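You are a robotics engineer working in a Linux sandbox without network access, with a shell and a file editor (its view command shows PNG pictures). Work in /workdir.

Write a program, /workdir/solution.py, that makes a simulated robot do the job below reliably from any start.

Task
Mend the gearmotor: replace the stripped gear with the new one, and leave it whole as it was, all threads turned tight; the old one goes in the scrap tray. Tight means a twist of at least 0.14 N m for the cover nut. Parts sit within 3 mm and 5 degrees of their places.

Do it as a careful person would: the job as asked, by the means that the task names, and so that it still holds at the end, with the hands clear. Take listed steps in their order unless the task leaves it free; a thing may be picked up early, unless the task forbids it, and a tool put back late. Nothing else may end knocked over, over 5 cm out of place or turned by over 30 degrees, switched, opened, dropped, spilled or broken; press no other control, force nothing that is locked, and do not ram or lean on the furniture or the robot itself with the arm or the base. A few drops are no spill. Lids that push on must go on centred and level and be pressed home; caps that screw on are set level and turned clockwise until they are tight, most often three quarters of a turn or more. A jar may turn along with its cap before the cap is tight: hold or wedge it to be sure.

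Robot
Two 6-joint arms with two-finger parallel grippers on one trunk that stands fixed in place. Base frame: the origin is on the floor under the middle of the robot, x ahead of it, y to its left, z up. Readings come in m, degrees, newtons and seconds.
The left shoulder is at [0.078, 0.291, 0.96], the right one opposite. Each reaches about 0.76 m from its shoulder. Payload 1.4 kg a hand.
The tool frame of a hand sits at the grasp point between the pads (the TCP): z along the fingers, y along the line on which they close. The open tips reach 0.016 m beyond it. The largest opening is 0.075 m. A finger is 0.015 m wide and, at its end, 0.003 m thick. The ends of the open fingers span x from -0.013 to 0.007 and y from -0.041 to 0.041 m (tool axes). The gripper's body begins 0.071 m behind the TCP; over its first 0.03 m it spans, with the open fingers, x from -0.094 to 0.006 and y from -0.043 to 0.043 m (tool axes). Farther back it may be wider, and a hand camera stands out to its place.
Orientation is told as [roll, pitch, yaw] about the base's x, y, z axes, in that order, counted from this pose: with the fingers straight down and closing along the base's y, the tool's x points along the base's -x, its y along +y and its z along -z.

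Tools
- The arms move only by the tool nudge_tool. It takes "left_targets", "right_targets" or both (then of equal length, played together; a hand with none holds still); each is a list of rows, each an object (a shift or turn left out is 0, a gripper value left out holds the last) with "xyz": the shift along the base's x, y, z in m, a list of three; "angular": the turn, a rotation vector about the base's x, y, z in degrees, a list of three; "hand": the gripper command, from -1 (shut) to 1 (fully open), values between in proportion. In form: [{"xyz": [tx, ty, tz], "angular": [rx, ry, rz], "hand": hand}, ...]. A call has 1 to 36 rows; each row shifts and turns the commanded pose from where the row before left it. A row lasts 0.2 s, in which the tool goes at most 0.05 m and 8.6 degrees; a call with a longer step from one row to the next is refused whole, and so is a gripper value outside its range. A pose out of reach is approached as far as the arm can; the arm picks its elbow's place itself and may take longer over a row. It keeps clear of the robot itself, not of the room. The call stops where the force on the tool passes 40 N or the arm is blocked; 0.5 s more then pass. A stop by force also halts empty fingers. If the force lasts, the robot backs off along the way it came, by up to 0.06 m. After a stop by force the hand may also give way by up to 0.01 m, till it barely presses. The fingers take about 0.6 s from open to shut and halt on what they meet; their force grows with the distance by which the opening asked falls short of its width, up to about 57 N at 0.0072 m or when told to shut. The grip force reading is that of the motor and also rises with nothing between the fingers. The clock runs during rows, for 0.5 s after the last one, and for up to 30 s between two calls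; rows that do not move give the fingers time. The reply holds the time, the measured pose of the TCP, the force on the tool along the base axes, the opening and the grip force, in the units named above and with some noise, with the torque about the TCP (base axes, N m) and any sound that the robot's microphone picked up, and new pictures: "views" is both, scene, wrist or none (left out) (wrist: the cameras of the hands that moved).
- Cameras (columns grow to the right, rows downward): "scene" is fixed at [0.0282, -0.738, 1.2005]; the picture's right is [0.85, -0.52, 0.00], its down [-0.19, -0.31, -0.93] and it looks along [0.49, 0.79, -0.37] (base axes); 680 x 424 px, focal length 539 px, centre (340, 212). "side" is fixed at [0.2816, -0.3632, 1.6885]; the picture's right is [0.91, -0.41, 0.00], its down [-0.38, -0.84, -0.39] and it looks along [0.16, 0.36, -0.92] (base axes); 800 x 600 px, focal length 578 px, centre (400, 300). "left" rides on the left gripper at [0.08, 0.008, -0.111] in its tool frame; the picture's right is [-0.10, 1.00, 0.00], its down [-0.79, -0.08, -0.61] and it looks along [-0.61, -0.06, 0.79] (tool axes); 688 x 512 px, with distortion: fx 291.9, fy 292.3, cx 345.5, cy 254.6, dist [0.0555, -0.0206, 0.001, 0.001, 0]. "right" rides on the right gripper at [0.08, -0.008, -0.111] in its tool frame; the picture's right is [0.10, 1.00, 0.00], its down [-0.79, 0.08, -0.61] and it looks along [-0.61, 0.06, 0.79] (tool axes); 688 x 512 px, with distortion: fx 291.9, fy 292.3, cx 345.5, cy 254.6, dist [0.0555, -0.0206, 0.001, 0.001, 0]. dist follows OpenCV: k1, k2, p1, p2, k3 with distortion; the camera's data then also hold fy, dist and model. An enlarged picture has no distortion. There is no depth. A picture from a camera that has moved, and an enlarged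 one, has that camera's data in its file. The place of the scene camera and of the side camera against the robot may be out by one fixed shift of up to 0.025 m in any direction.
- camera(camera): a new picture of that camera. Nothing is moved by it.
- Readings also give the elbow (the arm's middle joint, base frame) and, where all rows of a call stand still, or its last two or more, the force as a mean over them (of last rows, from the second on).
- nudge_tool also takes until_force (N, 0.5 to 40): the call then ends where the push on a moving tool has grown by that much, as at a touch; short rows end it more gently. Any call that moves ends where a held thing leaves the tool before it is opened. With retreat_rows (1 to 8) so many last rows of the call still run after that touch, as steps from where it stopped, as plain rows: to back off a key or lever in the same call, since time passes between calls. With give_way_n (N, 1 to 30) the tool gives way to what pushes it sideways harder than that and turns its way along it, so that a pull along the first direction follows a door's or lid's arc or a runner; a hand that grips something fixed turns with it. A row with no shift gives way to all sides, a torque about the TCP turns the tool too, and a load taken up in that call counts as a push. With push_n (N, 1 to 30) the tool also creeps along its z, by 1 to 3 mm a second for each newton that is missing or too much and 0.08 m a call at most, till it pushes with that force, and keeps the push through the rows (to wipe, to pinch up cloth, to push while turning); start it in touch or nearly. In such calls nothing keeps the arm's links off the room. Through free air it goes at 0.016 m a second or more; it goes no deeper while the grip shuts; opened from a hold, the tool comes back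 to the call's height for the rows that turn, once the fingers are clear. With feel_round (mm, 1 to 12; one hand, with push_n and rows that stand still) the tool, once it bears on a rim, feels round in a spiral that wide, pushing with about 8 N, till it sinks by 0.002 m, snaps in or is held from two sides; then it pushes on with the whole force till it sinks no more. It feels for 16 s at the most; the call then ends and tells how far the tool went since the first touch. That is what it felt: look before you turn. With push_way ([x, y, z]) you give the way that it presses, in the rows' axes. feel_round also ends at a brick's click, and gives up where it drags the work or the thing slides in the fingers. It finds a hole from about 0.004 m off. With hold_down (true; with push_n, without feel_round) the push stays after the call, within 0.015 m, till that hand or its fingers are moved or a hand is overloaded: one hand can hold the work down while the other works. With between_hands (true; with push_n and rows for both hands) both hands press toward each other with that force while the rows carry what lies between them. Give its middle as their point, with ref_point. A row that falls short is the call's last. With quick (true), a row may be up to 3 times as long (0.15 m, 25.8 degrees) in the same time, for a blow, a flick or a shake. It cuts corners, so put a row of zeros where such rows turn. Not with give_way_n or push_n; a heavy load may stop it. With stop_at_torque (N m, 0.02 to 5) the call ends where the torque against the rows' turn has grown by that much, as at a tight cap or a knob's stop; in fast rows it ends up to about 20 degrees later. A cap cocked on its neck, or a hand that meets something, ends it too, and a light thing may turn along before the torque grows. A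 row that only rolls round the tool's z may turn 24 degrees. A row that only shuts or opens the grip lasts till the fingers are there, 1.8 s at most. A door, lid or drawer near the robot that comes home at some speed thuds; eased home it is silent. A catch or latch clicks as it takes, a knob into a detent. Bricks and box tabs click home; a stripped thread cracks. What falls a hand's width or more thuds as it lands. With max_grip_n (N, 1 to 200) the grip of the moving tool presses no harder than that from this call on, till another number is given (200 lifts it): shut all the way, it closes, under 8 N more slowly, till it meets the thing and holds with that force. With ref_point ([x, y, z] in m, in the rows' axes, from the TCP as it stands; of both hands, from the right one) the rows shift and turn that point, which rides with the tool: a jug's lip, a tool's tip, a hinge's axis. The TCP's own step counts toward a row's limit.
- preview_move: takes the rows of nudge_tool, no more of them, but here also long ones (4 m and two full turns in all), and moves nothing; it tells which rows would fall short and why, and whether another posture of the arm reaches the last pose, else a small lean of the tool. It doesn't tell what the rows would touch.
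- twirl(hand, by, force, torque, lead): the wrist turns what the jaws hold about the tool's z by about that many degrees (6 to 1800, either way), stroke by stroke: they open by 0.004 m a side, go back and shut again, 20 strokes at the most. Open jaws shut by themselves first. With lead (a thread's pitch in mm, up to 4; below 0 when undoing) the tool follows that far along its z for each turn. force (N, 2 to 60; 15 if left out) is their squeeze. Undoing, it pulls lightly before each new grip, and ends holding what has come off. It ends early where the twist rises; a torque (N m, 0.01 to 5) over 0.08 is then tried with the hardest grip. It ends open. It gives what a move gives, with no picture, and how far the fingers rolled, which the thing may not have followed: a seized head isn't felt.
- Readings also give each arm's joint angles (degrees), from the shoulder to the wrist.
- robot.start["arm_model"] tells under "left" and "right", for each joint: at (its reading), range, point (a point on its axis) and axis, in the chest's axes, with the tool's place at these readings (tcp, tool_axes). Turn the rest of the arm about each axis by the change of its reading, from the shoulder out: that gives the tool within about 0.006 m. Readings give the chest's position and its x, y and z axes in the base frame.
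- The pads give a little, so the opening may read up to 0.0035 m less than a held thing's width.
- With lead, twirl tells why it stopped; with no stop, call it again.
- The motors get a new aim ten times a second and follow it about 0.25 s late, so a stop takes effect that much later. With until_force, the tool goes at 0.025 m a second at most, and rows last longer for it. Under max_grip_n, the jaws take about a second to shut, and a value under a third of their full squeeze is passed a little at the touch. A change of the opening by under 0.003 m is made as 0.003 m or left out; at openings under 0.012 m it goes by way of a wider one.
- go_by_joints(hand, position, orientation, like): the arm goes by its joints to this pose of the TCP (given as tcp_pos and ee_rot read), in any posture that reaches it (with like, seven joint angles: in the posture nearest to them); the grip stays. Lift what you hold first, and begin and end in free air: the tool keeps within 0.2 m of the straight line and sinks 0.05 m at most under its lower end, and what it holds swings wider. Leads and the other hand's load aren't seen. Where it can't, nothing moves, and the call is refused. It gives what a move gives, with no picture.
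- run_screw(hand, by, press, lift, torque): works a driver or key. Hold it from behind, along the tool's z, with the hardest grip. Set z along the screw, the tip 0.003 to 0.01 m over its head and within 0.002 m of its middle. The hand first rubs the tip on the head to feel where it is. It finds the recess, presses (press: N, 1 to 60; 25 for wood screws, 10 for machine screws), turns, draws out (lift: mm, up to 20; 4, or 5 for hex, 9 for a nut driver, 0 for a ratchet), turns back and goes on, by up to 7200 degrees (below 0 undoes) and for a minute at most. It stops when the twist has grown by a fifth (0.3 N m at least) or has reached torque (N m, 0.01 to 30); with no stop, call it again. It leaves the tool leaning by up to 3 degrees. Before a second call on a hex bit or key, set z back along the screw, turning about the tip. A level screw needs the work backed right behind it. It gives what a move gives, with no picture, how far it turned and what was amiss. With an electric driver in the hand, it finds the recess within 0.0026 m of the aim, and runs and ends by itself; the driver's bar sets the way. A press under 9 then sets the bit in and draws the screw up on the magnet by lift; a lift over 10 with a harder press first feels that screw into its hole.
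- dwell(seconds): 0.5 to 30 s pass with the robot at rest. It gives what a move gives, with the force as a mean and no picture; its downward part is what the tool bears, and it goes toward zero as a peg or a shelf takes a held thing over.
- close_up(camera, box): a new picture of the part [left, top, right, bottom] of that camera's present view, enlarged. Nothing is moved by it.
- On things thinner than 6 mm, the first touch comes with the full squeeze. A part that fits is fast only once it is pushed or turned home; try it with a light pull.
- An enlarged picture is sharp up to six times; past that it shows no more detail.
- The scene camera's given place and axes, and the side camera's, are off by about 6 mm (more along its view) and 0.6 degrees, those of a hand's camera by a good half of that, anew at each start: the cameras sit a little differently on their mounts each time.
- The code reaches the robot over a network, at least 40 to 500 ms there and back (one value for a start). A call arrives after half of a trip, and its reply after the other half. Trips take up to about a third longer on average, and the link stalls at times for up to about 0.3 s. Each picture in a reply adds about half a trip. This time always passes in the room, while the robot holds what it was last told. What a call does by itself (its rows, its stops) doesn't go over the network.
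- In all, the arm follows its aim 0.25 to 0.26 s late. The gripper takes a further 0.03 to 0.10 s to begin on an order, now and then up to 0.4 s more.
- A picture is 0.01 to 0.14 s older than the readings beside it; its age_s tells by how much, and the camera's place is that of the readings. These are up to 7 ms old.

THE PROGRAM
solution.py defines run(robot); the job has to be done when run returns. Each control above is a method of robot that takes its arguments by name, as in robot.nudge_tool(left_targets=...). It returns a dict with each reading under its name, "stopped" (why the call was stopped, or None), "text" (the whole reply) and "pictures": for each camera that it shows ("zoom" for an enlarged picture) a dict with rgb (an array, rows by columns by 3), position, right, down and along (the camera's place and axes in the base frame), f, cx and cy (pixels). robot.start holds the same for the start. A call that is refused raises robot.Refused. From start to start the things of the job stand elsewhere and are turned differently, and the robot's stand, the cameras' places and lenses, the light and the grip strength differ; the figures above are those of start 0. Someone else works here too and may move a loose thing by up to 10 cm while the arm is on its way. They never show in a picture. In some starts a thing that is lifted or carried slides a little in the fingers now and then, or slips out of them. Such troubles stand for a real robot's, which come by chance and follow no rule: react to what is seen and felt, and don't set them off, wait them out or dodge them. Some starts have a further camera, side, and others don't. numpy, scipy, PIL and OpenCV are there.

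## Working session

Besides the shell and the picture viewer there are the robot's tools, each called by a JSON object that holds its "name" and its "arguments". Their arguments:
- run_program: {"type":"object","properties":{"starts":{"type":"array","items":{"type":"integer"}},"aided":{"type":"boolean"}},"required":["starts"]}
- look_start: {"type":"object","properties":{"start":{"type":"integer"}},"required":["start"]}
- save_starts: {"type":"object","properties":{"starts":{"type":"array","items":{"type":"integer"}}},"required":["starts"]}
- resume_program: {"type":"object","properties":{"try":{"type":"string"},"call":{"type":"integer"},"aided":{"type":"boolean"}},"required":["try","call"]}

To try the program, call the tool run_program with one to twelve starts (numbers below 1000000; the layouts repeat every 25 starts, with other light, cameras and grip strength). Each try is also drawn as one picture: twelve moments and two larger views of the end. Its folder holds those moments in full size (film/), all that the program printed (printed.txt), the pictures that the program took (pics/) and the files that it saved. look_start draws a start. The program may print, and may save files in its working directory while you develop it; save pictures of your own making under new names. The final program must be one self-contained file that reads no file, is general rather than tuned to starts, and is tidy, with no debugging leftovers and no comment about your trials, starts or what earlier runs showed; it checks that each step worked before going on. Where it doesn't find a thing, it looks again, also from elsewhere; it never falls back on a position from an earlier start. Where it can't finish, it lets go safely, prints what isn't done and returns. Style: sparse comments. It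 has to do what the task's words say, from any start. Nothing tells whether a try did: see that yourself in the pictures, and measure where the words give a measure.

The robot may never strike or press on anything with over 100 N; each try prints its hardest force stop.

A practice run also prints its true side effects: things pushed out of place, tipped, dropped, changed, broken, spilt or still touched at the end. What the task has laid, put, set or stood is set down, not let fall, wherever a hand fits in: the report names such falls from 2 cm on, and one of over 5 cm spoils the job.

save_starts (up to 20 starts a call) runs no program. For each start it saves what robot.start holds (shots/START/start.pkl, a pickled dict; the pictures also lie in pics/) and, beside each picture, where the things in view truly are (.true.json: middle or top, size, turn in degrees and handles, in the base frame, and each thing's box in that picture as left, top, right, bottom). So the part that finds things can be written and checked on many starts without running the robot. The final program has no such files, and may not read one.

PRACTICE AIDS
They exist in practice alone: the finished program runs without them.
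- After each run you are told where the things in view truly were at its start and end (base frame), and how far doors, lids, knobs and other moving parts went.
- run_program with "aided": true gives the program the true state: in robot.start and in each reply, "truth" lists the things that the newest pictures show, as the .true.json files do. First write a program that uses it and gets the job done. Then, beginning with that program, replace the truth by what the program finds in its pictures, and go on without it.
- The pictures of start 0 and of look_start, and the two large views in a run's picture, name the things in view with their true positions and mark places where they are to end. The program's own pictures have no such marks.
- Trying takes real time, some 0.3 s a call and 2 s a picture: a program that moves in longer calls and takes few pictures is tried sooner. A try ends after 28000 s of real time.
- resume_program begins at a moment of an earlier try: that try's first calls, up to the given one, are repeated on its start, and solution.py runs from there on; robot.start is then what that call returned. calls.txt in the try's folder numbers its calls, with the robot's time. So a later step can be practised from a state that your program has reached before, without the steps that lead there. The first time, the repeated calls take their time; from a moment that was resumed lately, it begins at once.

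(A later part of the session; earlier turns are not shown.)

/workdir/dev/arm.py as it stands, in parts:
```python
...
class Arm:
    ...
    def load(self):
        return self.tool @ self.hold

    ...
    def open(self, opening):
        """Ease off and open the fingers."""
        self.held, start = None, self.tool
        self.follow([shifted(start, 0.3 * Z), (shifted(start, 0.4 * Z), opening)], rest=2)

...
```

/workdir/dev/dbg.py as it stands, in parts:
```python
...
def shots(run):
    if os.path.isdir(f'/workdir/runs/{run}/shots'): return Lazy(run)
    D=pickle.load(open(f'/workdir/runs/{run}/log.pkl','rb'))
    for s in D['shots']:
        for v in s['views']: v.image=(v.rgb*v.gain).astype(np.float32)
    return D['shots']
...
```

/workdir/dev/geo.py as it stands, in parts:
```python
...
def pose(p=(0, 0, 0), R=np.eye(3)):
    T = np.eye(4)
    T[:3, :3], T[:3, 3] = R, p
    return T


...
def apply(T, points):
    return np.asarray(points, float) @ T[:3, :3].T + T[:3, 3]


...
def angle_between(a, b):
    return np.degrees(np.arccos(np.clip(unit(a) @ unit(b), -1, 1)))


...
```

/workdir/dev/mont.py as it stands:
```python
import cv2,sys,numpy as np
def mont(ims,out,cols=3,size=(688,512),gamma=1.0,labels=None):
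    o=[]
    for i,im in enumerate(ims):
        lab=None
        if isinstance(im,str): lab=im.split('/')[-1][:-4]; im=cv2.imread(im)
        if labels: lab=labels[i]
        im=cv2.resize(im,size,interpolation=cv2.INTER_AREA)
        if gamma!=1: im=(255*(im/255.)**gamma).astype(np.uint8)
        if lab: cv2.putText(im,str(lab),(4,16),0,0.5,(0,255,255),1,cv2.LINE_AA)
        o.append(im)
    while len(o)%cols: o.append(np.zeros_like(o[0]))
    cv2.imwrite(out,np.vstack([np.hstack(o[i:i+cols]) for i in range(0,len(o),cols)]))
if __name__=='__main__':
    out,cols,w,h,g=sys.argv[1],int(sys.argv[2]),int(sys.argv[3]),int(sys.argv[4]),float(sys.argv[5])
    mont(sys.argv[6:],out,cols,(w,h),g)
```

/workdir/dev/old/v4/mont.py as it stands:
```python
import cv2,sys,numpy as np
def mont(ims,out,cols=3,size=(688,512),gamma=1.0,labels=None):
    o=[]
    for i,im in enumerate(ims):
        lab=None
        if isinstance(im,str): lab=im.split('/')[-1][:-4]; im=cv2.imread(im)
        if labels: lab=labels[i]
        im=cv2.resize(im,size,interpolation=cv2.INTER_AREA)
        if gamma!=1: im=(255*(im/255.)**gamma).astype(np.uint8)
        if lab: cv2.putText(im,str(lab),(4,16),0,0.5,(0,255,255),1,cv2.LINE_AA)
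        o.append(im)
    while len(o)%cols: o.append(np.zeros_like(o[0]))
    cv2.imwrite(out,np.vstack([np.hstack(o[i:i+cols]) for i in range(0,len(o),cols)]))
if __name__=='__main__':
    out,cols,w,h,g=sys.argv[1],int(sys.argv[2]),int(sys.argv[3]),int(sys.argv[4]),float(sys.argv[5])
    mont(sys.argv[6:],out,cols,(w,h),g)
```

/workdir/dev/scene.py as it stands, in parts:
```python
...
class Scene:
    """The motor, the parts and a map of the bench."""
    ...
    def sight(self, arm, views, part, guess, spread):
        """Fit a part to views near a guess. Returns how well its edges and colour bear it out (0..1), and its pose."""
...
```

```bash
cd /workdir/dev; cat job.py
```

```text
from hands import *
# ---------------------------------------------------------------- the job

NUT_OPENING = 29.0
TIGHT = 0.22  # N m beyond the wrist's own friction


def spiral(radius, pitch=1.0, step=0.9):
    points, angle = [], 4.0
    while pitch * angle < 2 * np.pi * radius:
        r = pitch * angle / (2 * np.pi)
        points.append(rot(Z * np.degrees(angle)) @ X * r)
        angle += min(step / r, 1.0)
    return points


class Job(Hands):
    """Fitting parts, turning nuts, and the order of it all."""

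    def mount(self, arm):
        """Thread the held gear or cover onto its pin and lower it onto its seat."""
        part, scene = arm.held, self.scene
        G, entry = self.way(arm, part, scene.motor @ part.home, arm.hold)[1], part.entry

        def at(height, aside=0.0, turn=0.0):
            return shifted(G, Z * height + aside) @ pose(part.bore, rot(Z * turn)) @ pose(-part.bore) @ inv(arm.hold)

        def height():
            return (apply(arm.load, part.bore) - G[:3, 3])[2]

        def waggle(level, swings):
            """Press to under a level, turning to and fro ever more, till the part sinks that far."""
            for by in swings:
                turns = by * np.sin(np.linspace(0, 2 * np.pi, 20 * bool(by)))
                arm.follow(arm.line(arm.tool, at(level), 20) + [at(level, 0, turn) for turn in turns] + [at(level - 3)])
                self.st(arm, f'waggle {level:.1f} by {by}: {height():.1f}')  # dev
                if height() < level + (0.5 if level > 0 else 5):
                    return
            raise Trouble(f'the {part.name} would not go down')

        self.travel(arm, at(entry + 11))
        for radius in (0, 3, 4, 4, 5):
            if radius > 3:
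                arm.place(at(entry + 9), 9)
            if radius != 3:
                self.check_hold(arm)
            steps = arm.glide(at(entry - 0.5), 4.5)
            arm.follow(arm.line(arm.tool, steps[0], 50) + steps[1:] + [at(entry - 3), at(entry - 5), at(entry - 7)])
            self.st(arm, f'pushed {height() - entry:.1f}')  # dev
            if radius and height() > entry - 3.5:
                arm.follow([at(entry - 4.5, aside) for aside in spiral(radius)] + [at(entry - 4.5), at(entry - 7)])
                self.st(arm, f'spiral {height() - entry:.1f}')  # dev
            if height() < entry - 3.5:
                break
            if not radius:  # the touch tells the part's true height, and so its distance from the camera
                sight = arm.hold[:3, 3] - arm.camera[:3, 3]
                arm.hold = shifted(arm.hold, sight * 0.7 * np.clip(entry - height(), -3, 3) / (arm.tool[2, :3] @ sight))
        else:
            raise Trouble(f'the {part.name} would not go onto its pin')
        if part is scene.cover:
            waggle(STUD_TOP - POST_TOP - 4, (0, 1, 2, 3))
        waggle(-1, (0, 0.5, 1) if part is scene.cover else (0, 6, 12))
        part.seated = True
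        arm.open(part.width + 11)
        arm.go(shifted(arm.tool, 22 * Z))
        self.scene.sight(arm, self.look(arm, part, scene.where(part), 'seated'), part, scene.where(part), (1, 1, 2, 1, 1, 1))  # dev

    # Nuts

    def at_nut(self, nut, hold, heading, rise):
        return shifted(turned(self.scene.motor @ nut.home, heading), Z * rise) @ inv(hold)

    def arc(self, arm, nut, hold, end, rise, lead=0.0, step=18.0):
        """Steps round a stud, from the hand's present heading to another one. They ease in and out."""
        out = yaw_of(arm.tips - arm.chain.base)
        by = end - out - wrap(yaw_of((arm.tool @ hold)[:3, 0]) - out)

        def at(share):
            return self.at_nut(nut, hold, end - (1 - share) * by, rise + lead * share * by / 360)

        shares = np.linspace(0, 1, 25)
        travel = np.abs(np.diff([arm.joints_for(at(share)) for share in shares], axis=0))
        rows = np.cumsum([0, *(travel / [6, 4, 7, 9, 12, step]).max(1) + 1e-6])
        time = np.linspace(0, 1, int(rows[-1]) + 2)[1:]
        return [at(share) for share in np.interp(0.3 * time + 0.35 * (1 - np.cos(np.pi * time)), rows / rows[-1], shares)]

    def circle(self, arm, nut, hold, rise, ends):
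        """Come over a stud and look at the motor from the middle and both ends of the stroke."""
        self.use(arm)
        self.travel(arm, self.at_nut(nut, hold, np.mean(self.stroke(arm, nut, hold)), rise), exact=False,
                    opening=NUT_OPENING if arm.held is None else None)
        self.scene.fix(arm, [arm.look()])
        for end in ends:
            arm.follow(self.arc(arm, nut, hold, self.stroke(arm, nut, hold)[end], rise), quick=True)
            self.scene.fix(arm, [arm.look()])
        low, high = self.stroke(arm, nut, hold)
        print('   stroke', arm.side, round(angle_between(hold[2, :3], -Z)), round(low), round(high))  # dev
        if high - low < 40:
            raise Trouble(f'the {nut.name} is out of reach')
        return low, high

    def regrip(self, arm, nut, hold, heading):
        steps = self.arc(arm, nut, hold, heading, nut.rise)
        arm.follow([NUT_OPENING] + steps + [shifted(steps[-1], 0.2 * Z), 0.0], quick=True, rest=0)
        self.confirm(arm, nut)

    def comes_off(self, arm, nut, hold, heading):
        """Pull lightly on the gripped nut."""
        raised = self.at_nut(nut, hold, heading, nut.rise + 15)
        arm.go(raised, 45)
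        self.st(arm, f'pulled, short by {arm.miss(raised)[2]:.1f}')  # dev
        self.confirm(arm, nut)
        if arm.miss(raised)[2] < 8:
            return True
        arm.go(self.at_nut(nut, hold, heading, nut.rise), 75, rest=0)
        return False

    def unscrew(self, arm, nut, hold):
        low, high = self.circle(arm, nut, hold, 25, (1, 0))
        arm.place(self.at_nut(nut, hold, low, nut.rise))
        for _ in range(int(3600 / (high - low))):
            self.regrip(arm, nut, hold, low)
            arm.follow(self.arc(arm, nut, hold, high, nut.rise, THREAD), quick=True, rest=0)
            nut.rise = min(nut.rise + THREAD * (high - low) / 360, THREAD_START)
            self.st(arm, f'rise {nut.rise:.2f}')  # dev
            if nut.rise > THREAD_START - THREAD and self.comes_off(arm, nut, hold, high):
                nut.seated = False
                return self.lift(arm, nut, arm.tool @ hold)
        raise Trouble(f'the {nut.name} would not come off')

    def start_nut(self, arm):
        """Set the held nut on its stud and turn it till the thread holds it."""
        nut = arm.held
        low, high = self.circle(arm, nut, arm.hold, nut.entry + 13, (1, 0))
        begin = min(high, (low + high) / 2 + 20)
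        end = max(low, begin - 90)
        for radius in (0, 0, 2.5, 3, 4):
            steps = self.arc(arm, nut, arm.hold, begin, nut.entry + 10)
            arm.follow(steps + arm.glide(steps[-1])[1:], quick=True, rest=0)
            self.check_hold(arm)
            arm.place(self.at_nut(nut, arm.hold, begin, nut.entry + 3), 1.0, tries=2)
            self.st(arm, 'over stud')  # dev
            steps = arm.glide(self.at_nut(nut, arm.hold, begin, nut.entry - 0.5), 4.5)
            steps += [shifted(steps[-1], -depth * Z) for depth in (2.5, 4.5, 6)]
            steps += [shifted(steps[-1], aside) for aside in spiral(radius)] + steps[-1:]
            arm.follow(arm.line(arm.tool, steps[0], 50) + steps[1:])
            self.st(arm, f'pushed {radius}')  # dev
            arm.follow(self.arc(arm, nut, arm.hold, end, nut.entry - 6.5, step=15), quick=True)
            self.st(arm, 'turned')  # dev
            nut.rise = THREAD_START - THREAD * (begin - end) / 360
            if not self.comes_off(arm, nut, arm.hold, end):
                nut.seated, arm.held = True, None
                return low, high
        raise Trouble(f'the {nut.name} would not take its thread')

    def run_down(self, arm, nut, hold, low, high):
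        """Turn a started nut down, stroke by stroke, till it is tight."""
        for _ in range(int(4000 / (high - low))):
            self.regrip(arm, nut, hold, high)
            steps = self.arc(arm, nut, hold, low, nut.rise - 0.5, THREAD, 18 if nut.rise > 1.5 else 12)
            try:
                arm.follow(steps, quick=True, rest=0, stop_at_torque=0.1)
                nut.rise, resists = max(nut.rise - THREAD * (high - low) / 360, -0.5), arm.torque[2] > 0.15
            except Trouble:
                resists = True
            self.st(arm, f'rise {nut.rise:.2f} {resists}')  # dev
            if (resists or nut.rise <= -0.5) and self.nip(arm, nut, hold, low, min(high, (low + high) / 2 + 45)):
                arm.open(NUT_OPENING)
                arm.go(shifted(arm.tool, 25 * Z))
                self.scene.sight(arm, self.look(arm, nut, self.scene.motor @ nut.home, 'tight'), nut, self.scene.motor @ nut.home, (0.3, 0.3, 3, 0.5, 0.5, 1))  # dev
                nut.rise = 0.0
                return
        raise Trouble(f'the {nut.name} would not come tight')

    def nip(self, arm, nut, hold, low, high):
        """Turn the nut on in small steps, weighing the twist against that of the empty hand. Tells if it got tight."""
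        def creep(heading):
            arm.follow([self.at_nut(nut, hold, heading + left, nut.rise) for left in (2.5, 0)], rest=2)
            return arm.torque[2]

        arm.open(NUT_OPENING)
        arm.follow(self.arc(arm, nut, hold, high, nut.rise), quick=True, rest=0)
        idle, twists = np.mean([creep(high - step) for step in (5, 10, 15)]), []
        arm.follow([0.0], rest=0)
        for heading in np.arange(high - 20, low - 1, -5):
            twists.append(creep(heading) - idle)
            self.st(arm, f'   nip {heading:.0f} idle {idle:.2f} twist {twists[-1]:.2f}')  # dev
            if not arm.grips(nut) or len(twists) > 3 and max(twists) < 0.07:
                return False
            if len(twists) > 1 and np.mean(twists[-2:]) > TIGHT:
                return True
        return sum(twist > 0.8 * TIGHT for twist in twists) > 3

    # The steps. Each can be begun again from wherever its part has got to.

    def grab(self, arm, part, hold):
        (self.unscrew if part.seated and part in self.scene.nuts else self.take)(arm, part, hold)

    def best(self, part, T):
        mark, arm, hold = self.choose(part, [T])
        if mark <= 0:
            raise Trouble(f'the {part.name} can\'t be reached')
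        return arm, hold

    def stage(self, part, goal):
        """Set a part on a free place from which it can be taken to a goal."""
        def merit(pair):
            (mark, arm, _), (next_mark, next_arm, _) = pair
            return mark + next_mark + 0.6 * (arm is next_arm) + 0.2 * (arm is self.busy)

        options = [[self.choose(part, [T], [arm]) for arm in self.ready] for T in (self.scene.where(part), goal)]
        for first, second in sorted(itertools.product(*options), key=merit, reverse=True):
            holds = [first[1:], second[1:]]
            berth = self.spot(part, holds, goal[:3, 3]) if min(first[0], second[0]) > 0 else None
            if berth is not None:
                part.berth = berth
                self.grab(first[1], part, first[2])
                return self.put_aside(first[1], holds, goal[:3, 3])
        raise Trouble(f'the {part.name} can\'t be brought within reach')

    def fetch(self, part, goal):
        """Take a part in a hold that also serves at the goal."""
        mark, arm, hold = self.choose(part, [self.scene.where(part), goal])
        if not part.square or mark < max(0.01, self.choose(part, [goal])[0] / 2):
            self.stage(part, goal)
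            _, arm, hold = self.choose(part, [part.T, goal])
        self.take(arm, part, hold)
        return arm, hold

    def remove(self, part):
        if part.seated or not part.square:
            self.stage(part, self.scene.motor @ part.home)

    def scrap(self, part):
        scene, tray = self.scene, self.scene.tray
        if tray.T is None:
            self.find(tray)
        arm, _ = self.fetch(part, shifted(tray.T, 4 * Z))
        for _ in range(2):
            mark, T = self.spy(arm, self.hover(arm, shifted(tray.T, 4 * Z)), tray)
            print('   tray', round(mark, 2), None if T is None else untwist(inv(tray.T) @ T))  # dev
            if mark < 0.42:
                tray.last, tray.T = tray.T, None
                raise Trouble('the scrap tray is not where it was')
            moved = norm((T - tray.T)[:3, 3])
            self.locate(tray, T)
            if moved < 20:
                break
        if self.way(arm, part, shifted(tray.T, 4 * Z), arm.hold)[0] <= 0:
            raise Trouble('the scrap tray is out of reach')
        self.set_down(arm, shifted(tray.T, 4 * Z))
        if abs(part.T[2, 3] - arm.tips[2] + 30 + part.height) > 8:
            raise Trouble(f'the {part.name} did not reach the floor of the tray')
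        scene.sight(arm, self.look(arm, part, part.T, 'scrapped'), part, part.T, (3, 3, 2, 1, 1, 1))  # dev

    def refit(self, part):
        if not part.seated:
            self.mount(self.fetch(part, self.scene.motor @ part.home)[0])

    def fasten(self, nut):
        home = self.scene.motor @ nut.home
        if nut.seated:
            arm, hold = self.best(nut, home)
            low, high = self.circle(arm, nut, hold, 25, (0, 1))
            arm.place(self.at_nut(nut, hold, high, nut.rise))
        else:
            arm, hold = self.fetch(nut, home)
            low, high = self.start_nut(arm)
        self.run_down(arm, nut, hold, low, high)

    def recover(self, part):
        """Get the hand clear after a mishap, and the part into a known place."""
        arm = self.busy
        if arm.held is not None and not arm.grips(part):
            part.last, arm.held = arm.load, None
        if arm.held is None:
            if part.T is not None and not part.seated:
                part.last, part.T = part.T, None
            arm.open(max(arm.width, part.width + 11))
        arm.go(self.aloft(arm, shifted(arm.tool, 20 * Z)), 40)
        if arm.held is not None:
            self.put_aside(arm, [(arm, arm.hold)], arm.load[:3, 3])
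        if self.scene.where(part) is None:
            self.find(part)

    def insist(self, step, part):
        print(f'== {step.__name__} {part.name} at {self.busy and self.busy.reply["time"]}')  # dev
        for attempt in range(8):
            try:
                if attempt:
                    self.recover(part)
                return step(part)
            except Trouble as trouble:
                print(f'Trouble: {trouble}.')
        raise Lost(f'the {part.name} could not be dealt with')

    def plan(self):
        scene = self.scene
        steps = [(self.remove, part) for part in (*scene.nuts, scene.cover, *scene.gears[::-1])] + [(self.scrap, scene.old)]
        return steps + [(self.refit, part) for part in (scene.new, *scene.gears, scene.cover)] + [(self.fasten, nut) for nut in scene.nuts]

    def prepare(self):
        scene, home = self.scene, self.scene.cover.home
        self.survey()
        # Keep room for the long cover, and a place where the hands can pass a gear to each other.
        scene.cover.berth = self.spot(scene.cover, [self.best(scene.cover, scene.motor @ home)], scene.motor[:3, 3])
        scene.old.berth = self.spot(scene.old, [(arm, self.holds(scene.old)[2]) for arm in self.ready], scene.motor[:3, 3])

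    def withdraw(self):
        """Set down whatever is held, and take the hand away."""
        arm = self.busy
        if arm is not None:
            if arm.held is not None and arm.grips(arm.held):
                self.put_aside(arm, [(arm, arm.hold)], arm.load[:3, 3])
            arm.open(max(arm.width, NUT_OPENING))
            self.use(None)


def run(robot):
    job = Job(robot)
    todo = job.plan()
    try:
        job.prepare()
        while todo:
            job.insist(*todo[0])
            todo.pop(0)
    except (Lost, Trouble, robot.Refused) as trouble:
        print(f'Stopped: {trouble}. Not done:', ', '.join(f'{step.__name__} the {part.name}' for step, part in todo))
    try:
        job.withdraw()
    except (Trouble, robot.Refused) as trouble:
        print(f'The hand is not clear: {trouble}.')
```

```bash
cd /workdir/dev; mkdir -p old/v6 && cp geo.py kin.py parts.py arm.py scene.py hands.py job.py full.py old/v6/; cat keep.py t_sh.py lg.sh; ls; ls /workdir/runs | tail -20; df -h /workdir | tail -1
```

```text
import os,pickle,copy,cv2
N=[0]
def keep_shot(h,arm,tag,views):
    os.makedirs('shots',exist_ok=True); print('   shot',N[0],tag); small={}
    for v in views:
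        if id(v) not in small:
            w=small[id(v)]=copy.copy(v); w.image=None; w.rgb=cv2.imencode('.png',v.rgb,[cv2.IMWRITE_PNG_COMPRESSION,1])[1]
    pickle.dump(dict(tag=tag,views=[small[id(v)] for v in views],eye=arm.eye(),camera=arm.camera,motor=h.scene.motor,held=arm.held and arm.held.name,hold=arm.hold,tool=arm.tool,side=arm.side,
        parts={p.name:(p.seated,h.scene.where(p)) for p in h.scene.parts}),open(f'shots/{N[0]}.pkl','wb')); N[0]+=1
from dbg import *
import sys
def ovl(s,k=2,half=(330,240),vi=1):
    sc=Scene(); P={p.name:p for p in sc.parts}
    name=s['tag'].split(' ',1)[1]; p=P[name]; v=s['views'][vi]
    M=inv(s['eye'])@s['motor']; hand=[(finger_solids(v.width),inv(s['camera']))]
    B={n:(P[n].solids,inv(s['eye'])@W) for n,(st,W) in s['parts'].items() if W is not None}
    if s['held']: B[s['held']]=(P[s['held']].solids,inv(s['camera'])@s['hold'])
    if name not in B or s['tag'].startswith(('search','hover')): return overlay(v,[(sc.frame,M,hand+list(B.values()))],1)
    T=B[name][1]
    im=overlay(v,[(sc.frame,M,hand+list(B.values())),(p.solids,T,hand+[(sc.frame,M)]+[b for n,b in B.items() if n!=name])],k)
    return crop(im,v,apply(T,Z*0),k,half)
if __name__=='__main__':
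    if len(sys.argv)==2: print([(i,s['tag']) for i,s in enumerate(shots(sys.argv[1]))])
    else:
        L=[]
        for x in sys.argv[1:]:
            if '_' in x: S=shots(x); r=x
            else: L.append((f'{r[-7:]} {x} ',S[int(x)]))
        mont([ovl(s) for _,s in L],'/tmp/m1.png',min(3,len(L)) if len(L)!=4 else 2,(600,436),labels=[l+s['tag'] for l,s in L])
#!/bin/bash
# usage: lg.sh run from to [all]
f=/workdir/runs/$1/printed.txt
sed -n "/^STEP $2 /,/^STEP $3 /p" $f | grep -v 'sight .* met 0\.[0-3]' | { if [ "$4" = all ]; then cat; else grep -v '^   \(fix\|shot\|choose\|bare\)'; fi; } | grep -v ' rise [0-9.]* \(False \)\?\[' | sed 's/ T \[\([^]]*\)\]/ T[\1]/; s/  */ /g; s/"[a-z]* joints allow[^"]*", //' | cut -c1-${W:-200} | grep -v '^\.\.\.'
__pycache__
arm.py
ba0.py
cal1.py
cal2.py
cal4.py
cal5.py
cal6.py
cal_f.py
cal_f2.py
cal_f3.py
dbg.py
exp1.py
exp10.py
exp11.py
exp12.py
exp13.py
exp14.py
exp15.py
exp16.py
exp17.py
exp18.py
exp19.py
exp2.py
exp3.py
exp4.py
exp5.py
exp6.py
exp7.py
exp8.py
exp9.py
full.py
geo.py
hands.py
job.py
keep.py
kin.py
lg.sh
mont.py
old
parts.py
refine.py
scene.py
snap
t_age.py
t_anch.py
t_cal.py
t_cal2.py
t_f.py
t_find.py
t_find2.py
t_fric.py
t_held.py
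t_kin.py
t_look.py
t_met.py
t_ov.py
t_plan.py
t_plan2.py
t_rad.py
t_res.py
t_res2.py
t_res3.py
t_res4.py
t_s.py
t_s2.py
t_s3.py
t_sag.py
t_sag2.py
t_sh.py
t_sight.py
t_sight2.py
t_spot.py
t_step.py
t_step2.py
t_step3.py
t_step4.py
t_tray.py
use.sh
028_start3
028_start6
028_start7
028_start9
029_start0
029_start14
029_start16
029_start6
030_start1
030_start10
030_start14
030_start16
030_start2
030_start3
030_start4
030_start5
030_start6
030_start7
030_start8
030_start9
/dev/vda        252G  6.2G   76G   8% /
```

```bash
cd /workdir; python dev/t_sh.py 030_start16 | head -60; grep -n "new gear" runs/030_start16/printed.txt | cut -c1-170 | head -60
```

```text
[(0, 'search new gear'), (1, 'search new gear'), (2, 'hover first nut'), (3, 'hover second nut'), (4, 'over cover'), (5, 'hover cover'), (6, 'hover cover'), (7, 'hover cover'), (8, 'hover cover'), (9, 'over output gear'), (10, 'hover output gear'), (11, 'over gold gear'), (12, 'hover gold gear'), (13, 'over blue gear'), (14, 'hover blue gear'), (15, 'over black gear'), (16, 'hover black gear'), (17, 'over stripped gear'), (18, 'hover stripped gear'), (19, 'scrapped stripped gear'), (20, 'over new gear'), (21, 'search new gear'), (22, 'over new gear'), (23, 'search new gear'), (24, 'search new gear'), (25, 'search new gear'), (26, 'search new gear'), (27, 'search new gear'), (28, 'search new gear'), (29, 'search new gear'), (30, 'search new gear'), (31, 'search new gear'), (32, 'search new gear'), (33, 'search new gear'), (34, 'search new gear'), (35, 'search new gear'), (36, 'search new gear'), (37, 'search new gear'), (38, 'search new gear'), (39, 'search new gear'), (40, 'search new gear'), (41, 'search new gear'), (42, 'search new gear'), (43, 'search new gear'), (44, 'search new gear'), (45, 'search new gear'),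 (46, 'search new gear'), (47, 'search new gear'), (48, 'search new gear'), (49, 'search new gear'), (50, 'search new gear'), (51, 'search new gear'), (52, 'search new gear'), (53, 'search new gear'), (54, 'search new gear'), (55, 'search new gear'), (56, 'over new gear'), (57, 'search new gear'), (58, 'search new gear'), (59, 'search new gear'), (60, 'search new gear'), (61, 'search new gear'), (62, 'search new gear'), (63, 'search new gear'), (64, 'search new gear'), (65, 'search new gear'), (66, 'search new gear'), (67, 'search new gear'), (68, 'search new gear'), (69, 'search new gear'), (70, 'search new gear'), (71, 'search new gear'), (72, 'search new gear'), (73, 'search new gear'), (74, 'search new gear'), (75, 'search new gear'), (76, 'search new gear'), (77, 'search new gear'), (78, 'search new gear'), (79, 'search new gear'), (80, 'search new gear'), (81, 'search new gear'), (82, 'search new gear'), (83, 'search new gear'), (84, 'search new gear'), (85, 'search new gear'), (86, 'search new gear'), (87, 'search new gear'), (88, 'search new gear'), (89, 'search new gear'), (90, 'search new gear'), (91, 'search new gear'), (92, 'search new gear'), (93, 'search new gear'), (94, 'search new gear'), (95, 'search new gear'), (96, 'search new gear'), (97, 'search new gear'), (98, 'search new gear'), (99, 'search new gear'), (100, 'search new gear'), (101, 'search new gear')]
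15:   shot 0 search new gear
17:   shot 1 search new gear
34:   sight new gear met 0.39 colour 0.45 d [ 0.58 15.06 -3.39 -5.56  0.56 -0.01]
35:   sight new gear met 0.2 colour 0.59 d [ 3.91 -2.8   0.89  2.68  0.45  0.  ]
36:   sight new gear met 0.35 colour 0.56 d [ 1.61 -3.45  0.31  2.91  0.4  -0.  ]
37:   sight new gear met 0.0 colour 0.72 d [0. 0. 0. 0. 0. 0.]
38:   sight new gear met 0.0 colour 0.72 d [0. 0. 0. 0. 0. 0.]
39:   sight new gear met 0.31 colour 0.83 d [ 0.72 -0.92  0.29  2.64 -0.63 -0.  ]
40:   sight new gear met 0.41 colour 0.8 d [ 0.29  1.92 -0.71 -0.84 -0.11 -0.  ]
41:   sight new gear met 0.0 colour 0.86 d [ 0. -0.  0.  0.  0.  0.]
42:   sight new gear met 0.0 colour 0.82 d [ 0. -0.  0.  0.  0.  0.]
43:   sight new gear met 0.57 colour 0.76 d [ 0.98  3.25 -1.11 -0.42  1.36 -0.  ]
44:   sight new gear met 0.17 colour 0.61 d [-1.31 -2.49  0.87  0.9  -0.38 -0.  ]
45:   sight new gear met 0.0 colour 0.68 d [ 0. -0.  0.  0.  0.  0.]
46:   sight new gear met 0.25 colour 0.91 d [ 6.47 -5.13  2.18  2.14  1.67 -0.01]
47:   sight new gear met 0.58 colour 0.75 d [ 1.68  0.54  0.31 -4.03 -4.13  0.04]
48:   sight new gear met 0.32 colour 0.5 d [ 3.74 -2.23  0.66  2.61  0.94 -0.  ]
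49:   sight new gear met 0.28 colour 0.49 d [-0.08 -3.32  0.5   1.57  0.91  0.  ]
50:   sight new gear met 0.56 colour 0.68 d [ 0.74 -0.64  0.43 -2.86 -6.2  -0.02]
51:   sight new gear met 0.0 colour 0.85 d [0. 0. 0. 0. 0. 0.]
52:   sight new gear met 0.41 colour 0.63 d [-3.31  5.44 -0.78 -3.66 -0.7  -0.  ]
53:   sight new gear met 0.22 colour 0.95 d [-1.68 -1.18 -0.01 -2.36 -3.01  0.  ]
54:   sight new gear met 0.48 colour 0.58 d [-0.53 -0.26  0.18 -1.61 -5.05 -0.02]
55:   sight new gear met 0.47 colour 0.68 d [-5.83  5.27 -1.18 -3.18 -2.34 -0.  ]
56:   sight new gear met 0.54 colour 0.64 d [-1.29 -2.76 -0.13 -1.26 -4.64 -0.01]
57:   sight new gear met 0.53 colour 0.68 d [-3.09  6.13 -0.97 -2.78 -2.28 -0.  ]
58:   sight new gear met 0.0 colour 0.64 d [ 0. -0. -0.  0.  0.  0.]
59:   sight new gear met 0.0 colour 0.66 d [ 0. -0.  0.  0.  0.  0.]
60:   sight new gear met 0.36 colour 0.54 d [-0.58 -7.33  2.51  1.64  0.35 -0.  ]
61:   sight new gear met 0.26 colour 0.47 d [ 1.72  2.52 -0.33 -1.06  0.95  0.  ]
62:   sight new gear met 0.66 colour 0.83 d [ 3.72 -2.16  0.94 -9.26 -8.27 -0.01]
63:   sight new gear met 0.05 colour 0.99 d [ 0.82  3.25  1.02 -0.49  0.87  0.  ]
64:   sight new gear met 0.33 colour 0.93 d [ 3.55  6.3   2.8  -1.54  1.47 -0.  ]
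65:   found new gear [82.01 61.41  0.94] tilt 12.4
235:== refit new gear at 484.5
236:   choose new gear r0:1.26 r10:0.86
237:   choose new gear 
238:   choose new gear r0:1.61 r10:0.86
239:   choose new gear 
240:   choose new gear r0:1.26 r10:1.57 r20:1.59 r30:1.51 r40:1.47
242:   shot 20 over new gear
243:   sight new gear met 0.41 colour 0.64 d [-2.69 -1.75  0.43 -0.21 -0.13 -0.  ]
244:Trouble: the new gear is not where it was.
246:   shot 21 search new gear
247:   sight new gear met 0.6 colour 0.73 d [  1.93  -4.44   3.17 -10.89  -9.54  -0.01]
248:   sight new gear met 0.07 colour 0.99 d [-1.41  2.38  0.64  1.72  0.77  0.  ]
249:   sight new gear met 0.06 colour 0.99 d [0.85 2.59 0.75 2.68 1.66 0.01]
250:   found new gear [84.9  61.69  3.17] tilt 14.5
251:   choose new gear r0:1.26 r10:0.63
252:   choose new gear 
253:   choose new gear r0:1.63 r10:0.63
254:   choose new gear 
255:   choose new gear r0:1.26 r10:1.57 r20:1.59 r30:1.51 r40:1.47
257:   shot 22 over new gear
258:   sight new gear met 0.39 colour 0.61 d [-2.48  2.09  1.72 -0.9  -1.09 -0.  ]
259:Trouble: the new gear is not where it was.
261:   shot 23 search new gear
262:   sight new gear met 0.08 colour 0.89 d [-1.35  2.38  0.61  1.32  0.73  0.  ]
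263:   sight new gear met 0.05 colour 0.97 d [-2.23 -1.01 -0.7   3.01  1.    0.  ]
265:   shot 24 search new gear
```

```bash
cd /workdir; python dev/t_sh.py 030_start16 20 21 22 1; cat dev/t_sight.py | head -40; ls shots | head -50; python - <<'E'
import json,glob
for s in (16,18,2,13,23,17):
    for f in sorted(glob.glob(f'/workdir/shots/{s}/pics/*.true.json'))[:4]:
        d=json.load(open(f)); 
        L=d if isinstance(d,list) else d.get('things',d)
        for t in L:
            if 'new' in json.dumps(t).lower()[:80]: print(s,f[-22:],json.dumps(t)[:300])
E
```

```text
from dbg import *
import io,contextlib,time
class A:
    def __init__(s,sh,P): s.sh=sh; s.held=P.get(sh['held']); s.hold=sh['hold']; s.camera=sh['camera']
    def eye(s,v=None): return s.sh['eye']
    in_view=Arm.in_view
rng=np.random.default_rng(0)
R={}
for run in('010_start6','010_start23'):
  for i,s in enumerate(shots(run)):
    if ' ' not in s['tag']: continue
    kind,name=s['tag'].split(' ',1)
    if kind=='carrying': continue
    sc=Scene(); P={p.name:p for p in sc.parts}; sc.motor=s['motor']
    for n,(st,W) in s['parts'].items(): P[n].seated,P[n].T=st,W
    a=A(s,P); p=P[name]; G=s['tool']@s['hold'] if a.held else sc.where(p)
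    res=[]
    for d in (0,1,2):
        g=G if d==0 else shifted(G,rot(Z*rng.uniform(0,360))@X*(4 if d==1 else 45))
        with contextlib.redirect_stdout(io.StringIO()): sc.sight(a,s['views'][::-1],p,g,[3,3,2,1,1,2])
        res.append((*sc.last[:2],*untwist(inv(G)@sc.last[2])[:3]))
    R.setdefault((name.split()[-1] if 'nut' in name else name,kind),[]).append(res)
for k,v in sorted(R.items()):
    print(f'{k[0]:14s}{k[1]:8s}',' || '.join(f'{r[0][0]:.2f}/{r[0][1]:.2f} ({r[0][2]:.1f},{r[0][3]:.1f},{r[0][4]:.1f}) off4:{norm(np.subtract(r[1][2:],r[0][2:])):.1f} neg {r[2][0]:.2f}/{r[2][1]:.2f}' for r in v[:3]))
0
1
10
11
12
13
14
15
16
17
18
19
2
20
21
22
23
24
3
4
5
6
7
8
9
16 ics/000_left.true.json {"name": "new gear", "centre": [0.472, -0.338, 0.751], "size": [0.036, 0.036, 0.015], "yaw": 100.0, "tilt": 14, "foot_top_z": [0.738, 0.765]}
16 cs/000_right.true.json {"name": "new gear", "centre": [0.472, -0.338, 0.751], "size": [0.036, 0.036, 0.015], "yaw": 100.0, "tilt": 14, "foot_top_z": [0.738, 0.765], "box": [373, 233, 399, 254]}
16 cs/000_scene.true.json {"name": "new gear", "centre": [0.472, -0.338, 0.751], "size": [0.036, 0.036, 0.015], "yaw": 100.0, "tilt": 14, "foot_top_z": [0.738, 0.765]}
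16 ics/000_side.true.json {"name": "new gear", "centre": [0.472, -0.338, 0.751], "size": [0.036, 0.036, 0.015], "yaw": 100.0, "tilt": 14, "foot_top_z": [0.738, 0.765], "box": [343, 244, 370, 269]}
18 ics/000_left.true.json {"name": "new gear", "centre": [0.563, 0.166, 0.753], "size": [0.036, 0.036, 0.015], "yaw": -88.0, "tilt": 20, "foot_top_z": [0.74, 0.767]}
18 cs/000_right.true.json {"name": "new gear", "centre": [0.563, 0.166, 0.753], "size": [0.036, 0.036, 0.015], "yaw": -88.0, "tilt": 20, "foot_top_z": [0.74, 0.767]}
18 cs/000_scene.true.json {"name": "new gear", "centre": [0.563, 0.166, 0.753], "size": [0.036, 0.036, 0.015], "yaw": -88.0, "tilt": 20, "foot_top_z": [0.74, 0.767], "box": [272, 328, 285, 343]}
18 ics/000_side.true.json {"name": "new gear", "centre": [0.563, 0.166, 0.753], "size": [0.036, 0.036, 0.015], "yaw": -88.0, "tilt": 20, "foot_top_z": [0.74, 0.767], "box": [454, 221, 477, 245]}
2 ics/000_left.true.json {"name": "new gear", "centre": [0.344, -0.148, 0.75], "size": [0.036, 0.036, 0.015], "yaw": -134.0, "tilt": 10, "foot_top_z": [0.739, 0.762], "box": [100, 169, 133, 198]}
2 cs/000_right.true.json {"name": "new gear", "centre": [0.344, -0.148, 0.75], "size": [0.036, 0.036, 0.015], "yaw": -134.0, "tilt": 10, "foot_top_z": [0.739, 0.762], "box": [284, 170, 313, 198]}
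2 cs/000_scene.true.json {"name": "new gear", "centre": [0.344, -0.148, 0.75], "size": [0.036, 0.036, 0.015], "yaw": -134.0, "tilt": 10, "foot_top_z": [0.739, 0.762], "box": [396, 275, 417, 286]}
2 ics/000_side.true.json {"name": "new gear", "centre": [0.344, -0.148, 0.75], "size": [0.036, 0.036, 0.015], "yaw": -134.0, "tilt": 10, "foot_top_z": [0.739, 0.762], "box": [236, 242, 259, 264]}
13 ics/000_left.true.json {"name": "new gear", "centre": [0.368, -0.083, 0.751], "size": [0.036, 0.036, 0.015], "yaw": -112.0, "tilt": 0, "foot_top_z": [0.744, 0.759], "box": [149, 184, 181, 210]}
13 cs/000_right.true.json {"name": "new gear", "centre": [0.368, -0.083, 0.751], "size": [0.036, 0.036, 0.015], "yaw": -112.0, "tilt": 0, "foot_top_z": [0.744, 0.759], "box": [321, 182, 349, 209]}
13 cs/000_scene.true.json {"name": "new gear", "centre": [0.368, -0.083, 0.751], "size": [0.036, 0.036, 0.015], "yaw": -112.0, "tilt": 0, "foot_top_z": [0.744, 0.759], "box": [372, 297, 396, 313]}
13 ics/000_side.true.json {"name": "new gear", "centre": [0.368, -0.083, 0.751], "size": [0.036, 0.036, 0.015], "yaw": -112.0, "tilt": 0, "foot_top_z": [0.744, 0.759], "box": [306, 341, 338, 373]}
23 ics/000_left.true.json {"name": "new gear", "centre": [0.45, -0.101, 0.752], "size": [0.036, 0.036, 0.015], "yaw": 2.0, "tilt": 15, "foot_top_z": [0.739, 0.765], "box": [-6, 260, 22, 283]}
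23 cs/000_right.true.json {"name": "new gear", "centre": [0.45, -0.101, 0.752], "size": [0.036, 0.036, 0.015], "yaw": 2.0, "tilt": 15, "foot_top_z": [0.739, 0.765], "box": [343, 211, 368, 236]}
23 cs/000_scene.true.json {"name": "new gear", "centre": [0.45, -0.101, 0.752], "size": [0.036, 0.036, 0.015], "yaw": 2.0, "tilt": 15, "foot_top_z": [0.739, 0.765], "box": [326, 292, 351, 310]}
23 ics/000_side.true.json {"name": "new gear", "centre": [0.45, -0.101, 0.752], "size": [0.036, 0.036, 0.015], "yaw": 2.0, "tilt": 15, "foot_top_z": [0.739, 0.765], "box": [349, 335, 377, 362]}
17 ics/000_left.true.json {"name": "new gear", "centre": [0.452, -0.302, 0.747], "size": [0.036, 0.036, 0.015], "yaw": 170.0, "tilt": 0, "foot_top_z": [0.74, 0.755]}
17 cs/000_right.true.json {"name": "new gear", "centre": [0.452, -0.302, 0.747], "size": [0.036, 0.036, 0.015], "yaw": 170.0, "tilt": 0, "foot_top_z": [0.74, 0.755], "box": [395, 216, 421, 240]}
17 cs/000_scene.true.json {"name": "new gear", "centre": [0.452, -0.302, 0.747], "size": [0.036, 0.036, 0.015], "yaw": 170.0, "tilt": 0, "foot_top_z": [0.74, 0.755], "box": [414, 250, 434, 263]}
17 ics/000_side.true.json {"name": "new gear", "centre": [0.452, -0.302, 0.747], "size": [0.036, 0.036, 0.015], "yaw": 170.0, "tilt": 0, "foot_top_z": [0.74, 0.755], "box": [268, 283, 297, 312]}
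```

View /tmp/m1.png

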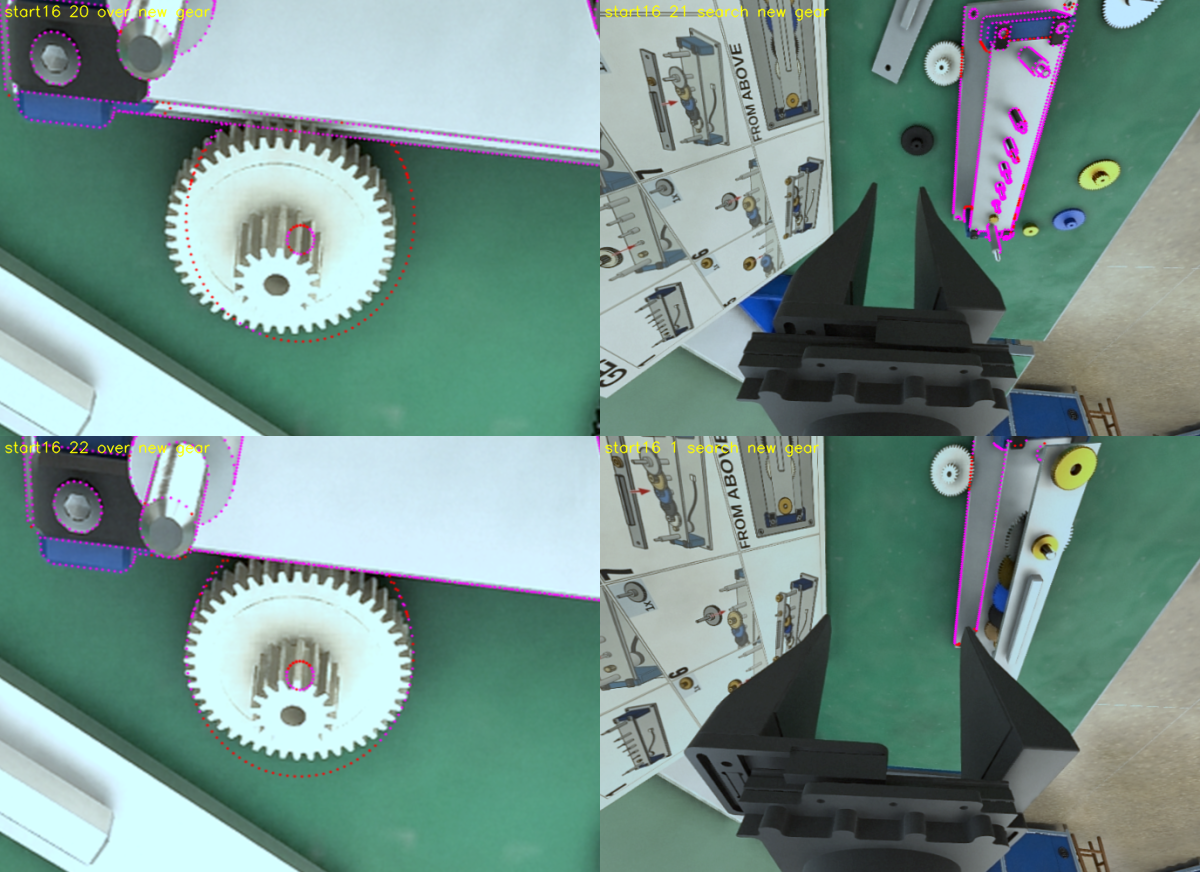

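```bash
cd /workdir/dev; cat > t_lean.py <<'E'
from dbg import *
import io,contextlib,time
class A:
    def __init__(s,sh,P): s.sh=sh; s.held=P.get(sh['held']); s.hold=sh['hold']; s.camera=sh['camera']
    def eye(s,v=None): return s.sh['eye']
    in_view=Arm.in_view
def setup(s):
    sc=Scene(); P={p.name:p for p in sc.parts}; sc.motor=s['motor']
    for n,(st,W) in s['parts'].items(): P[n].seated,P[n].T=st,W
    return sc,P,A(s,P)
if __name__=='__main__':
    S=shots('030_start16')
    for i in (20,22,21,56):
        s=S[i]; sc,P,a=setup(s); p=P['new gear']; G=S[20]['parts']['new gear'][1]
        for tilt,az in [(0,0)]+[(20,az) for az in range(0,360,60)]:
            g=pose([*G[:2,3],BENCH+p.radius*np.sin(np.radians(tilt))],rot(rot(Z*az)@X*tilt))
            t=time.time()
            with contextlib.redirect_stdout(io.StringIO()): m,T=sc.sight(a,s['views'][::-1] if i!=21 else s['views'][:1],p,g,[4,4,3,8,8,2])
            print(i,tilt,az,round(m,2),apply(inv(sc.motor),T[:3,3]),'axis',T[:3,2],round(angle_between(T[:3,2],Z),1),round(time.time()-t,2))
E
python t_lean.py; ls /workdir/runs/030_start16; grep -i "new gear" /workdir/runs/030_start16/*.json /workdir/runs/030_start16/report* 2>/dev/null | head
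```

```text
20 0 0 0.45 [85.31 61.45  1.69] axis [0.04 0.41 0.91] 24.4 0.07
20 20 0 0.81 [85.03 60.95  4.46] axis [ 0.17 -0.17  0.97] 13.9 0.06
20 20 60 0.85 [85.01 60.84  4.62] axis [ 0.17 -0.17  0.97] 14.0 0.06
20 20 120 0.8 [85.06 60.91  4.55] axis [ 0.18 -0.17  0.97] 13.9 0.07
20 20 180 0.49 [85.63 58.07  7.51] axis [0.18 0.35 0.92] 23.2 0.08
20 20 240 0.51 [85.22 58.73  5.77] axis [-0.04  0.31  0.95] 18.1 0.11
20 20 300 0.61 [84.65 58.05  7.68] axis [-0.34 -0.15  0.93] 21.7 0.1
22 0 0 0.42 [84.75 60.16  1.72] axis [0.   0.23 0.97] 13.2 0.08
22 20 0 0.86 [85.04 60.67  4.56] axis [ 0.18 -0.17  0.97] 14.2 0.07
22 20 60 0.86 [85.   60.57  4.75] axis [ 0.17 -0.17  0.97] 14.1 0.06
22 20 120 0.85 [85.05 60.65  4.67] axis [ 0.18 -0.17  0.97] 14.0 0.06
22 20 180 0.54 [85.54 57.81  7.52] axis [0.17 0.35 0.92] 22.8 0.06
22 20 240 0.55 [84.56 58.31  5.01] axis [-0.26  0.22  0.94] 20.3 0.06
22 20 300 0.48 [84.28 57.44  6.75] axis [-0.33 -0.19  0.92] 22.6 0.06
21 0 0 0.89 [83.89 61.32 -0.9 ] axis [ 0.17 -0.15  0.97] 13.0 0.05
21 20 0 0.83 [84.92 60.63  4.73] axis [ 0.2  -0.21  0.96] 16.9 0.05
21 20 60 0.8 [85.47 60.39  5.66] axis [ 0.23 -0.2   0.95] 17.8 0.05
21 20 120 0.69 [87.12 61.    8.41] axis [-0.1   0.23  0.97] 14.4 0.05
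21 20 180 0.68 [87.06 61.35  8.02] axis [-0.14  0.25  0.96] 16.6 0.05
21 20 240 0.64 [86.49 61.5   7.12] axis [-0.18  0.23  0.96] 17.2 0.05
21 20 300 0.65 [85.71 60.99  7.09] axis [-0.34  0.    0.94] 20.2 0.05
56 0 0 0.5 [85.38 61.5   1.71] axis [0.07 0.35 0.93] 21.0 0.06
56 20 0 0.89 [84.97 60.9   4.56] axis [ 0.17 -0.17  0.97] 14.3 0.06
56 20 60 0.87 [84.98 60.87  4.63] axis [ 0.18 -0.17  0.97] 14.3 0.06
56 20 120 0.87 [85.01 60.91  4.58] axis [ 0.18 -0.17  0.97] 14.3 0.06
56 20 180 0.61 [85.4  59.03  6.82] axis [-0.04  0.33  0.94] 19.4 0.05
56 20 240 0.61 [84.92 58.49  6.73] axis [-0.2   0.2   0.96] 16.2 0.07
56 20 300 0.63 [84.49 58.59  7.4 ] axis [-0.31  0.03  0.95] 18.1 0.1
calls.txt
film
film.png
log.pkl
pics
printed.txt
shots
solution.py
state0.pkl
state1.pkl
state2.pkl
state3.pkl
state4.pkl
state5.pkl
state6.pkl
state7.pkl
state8.pkl
```

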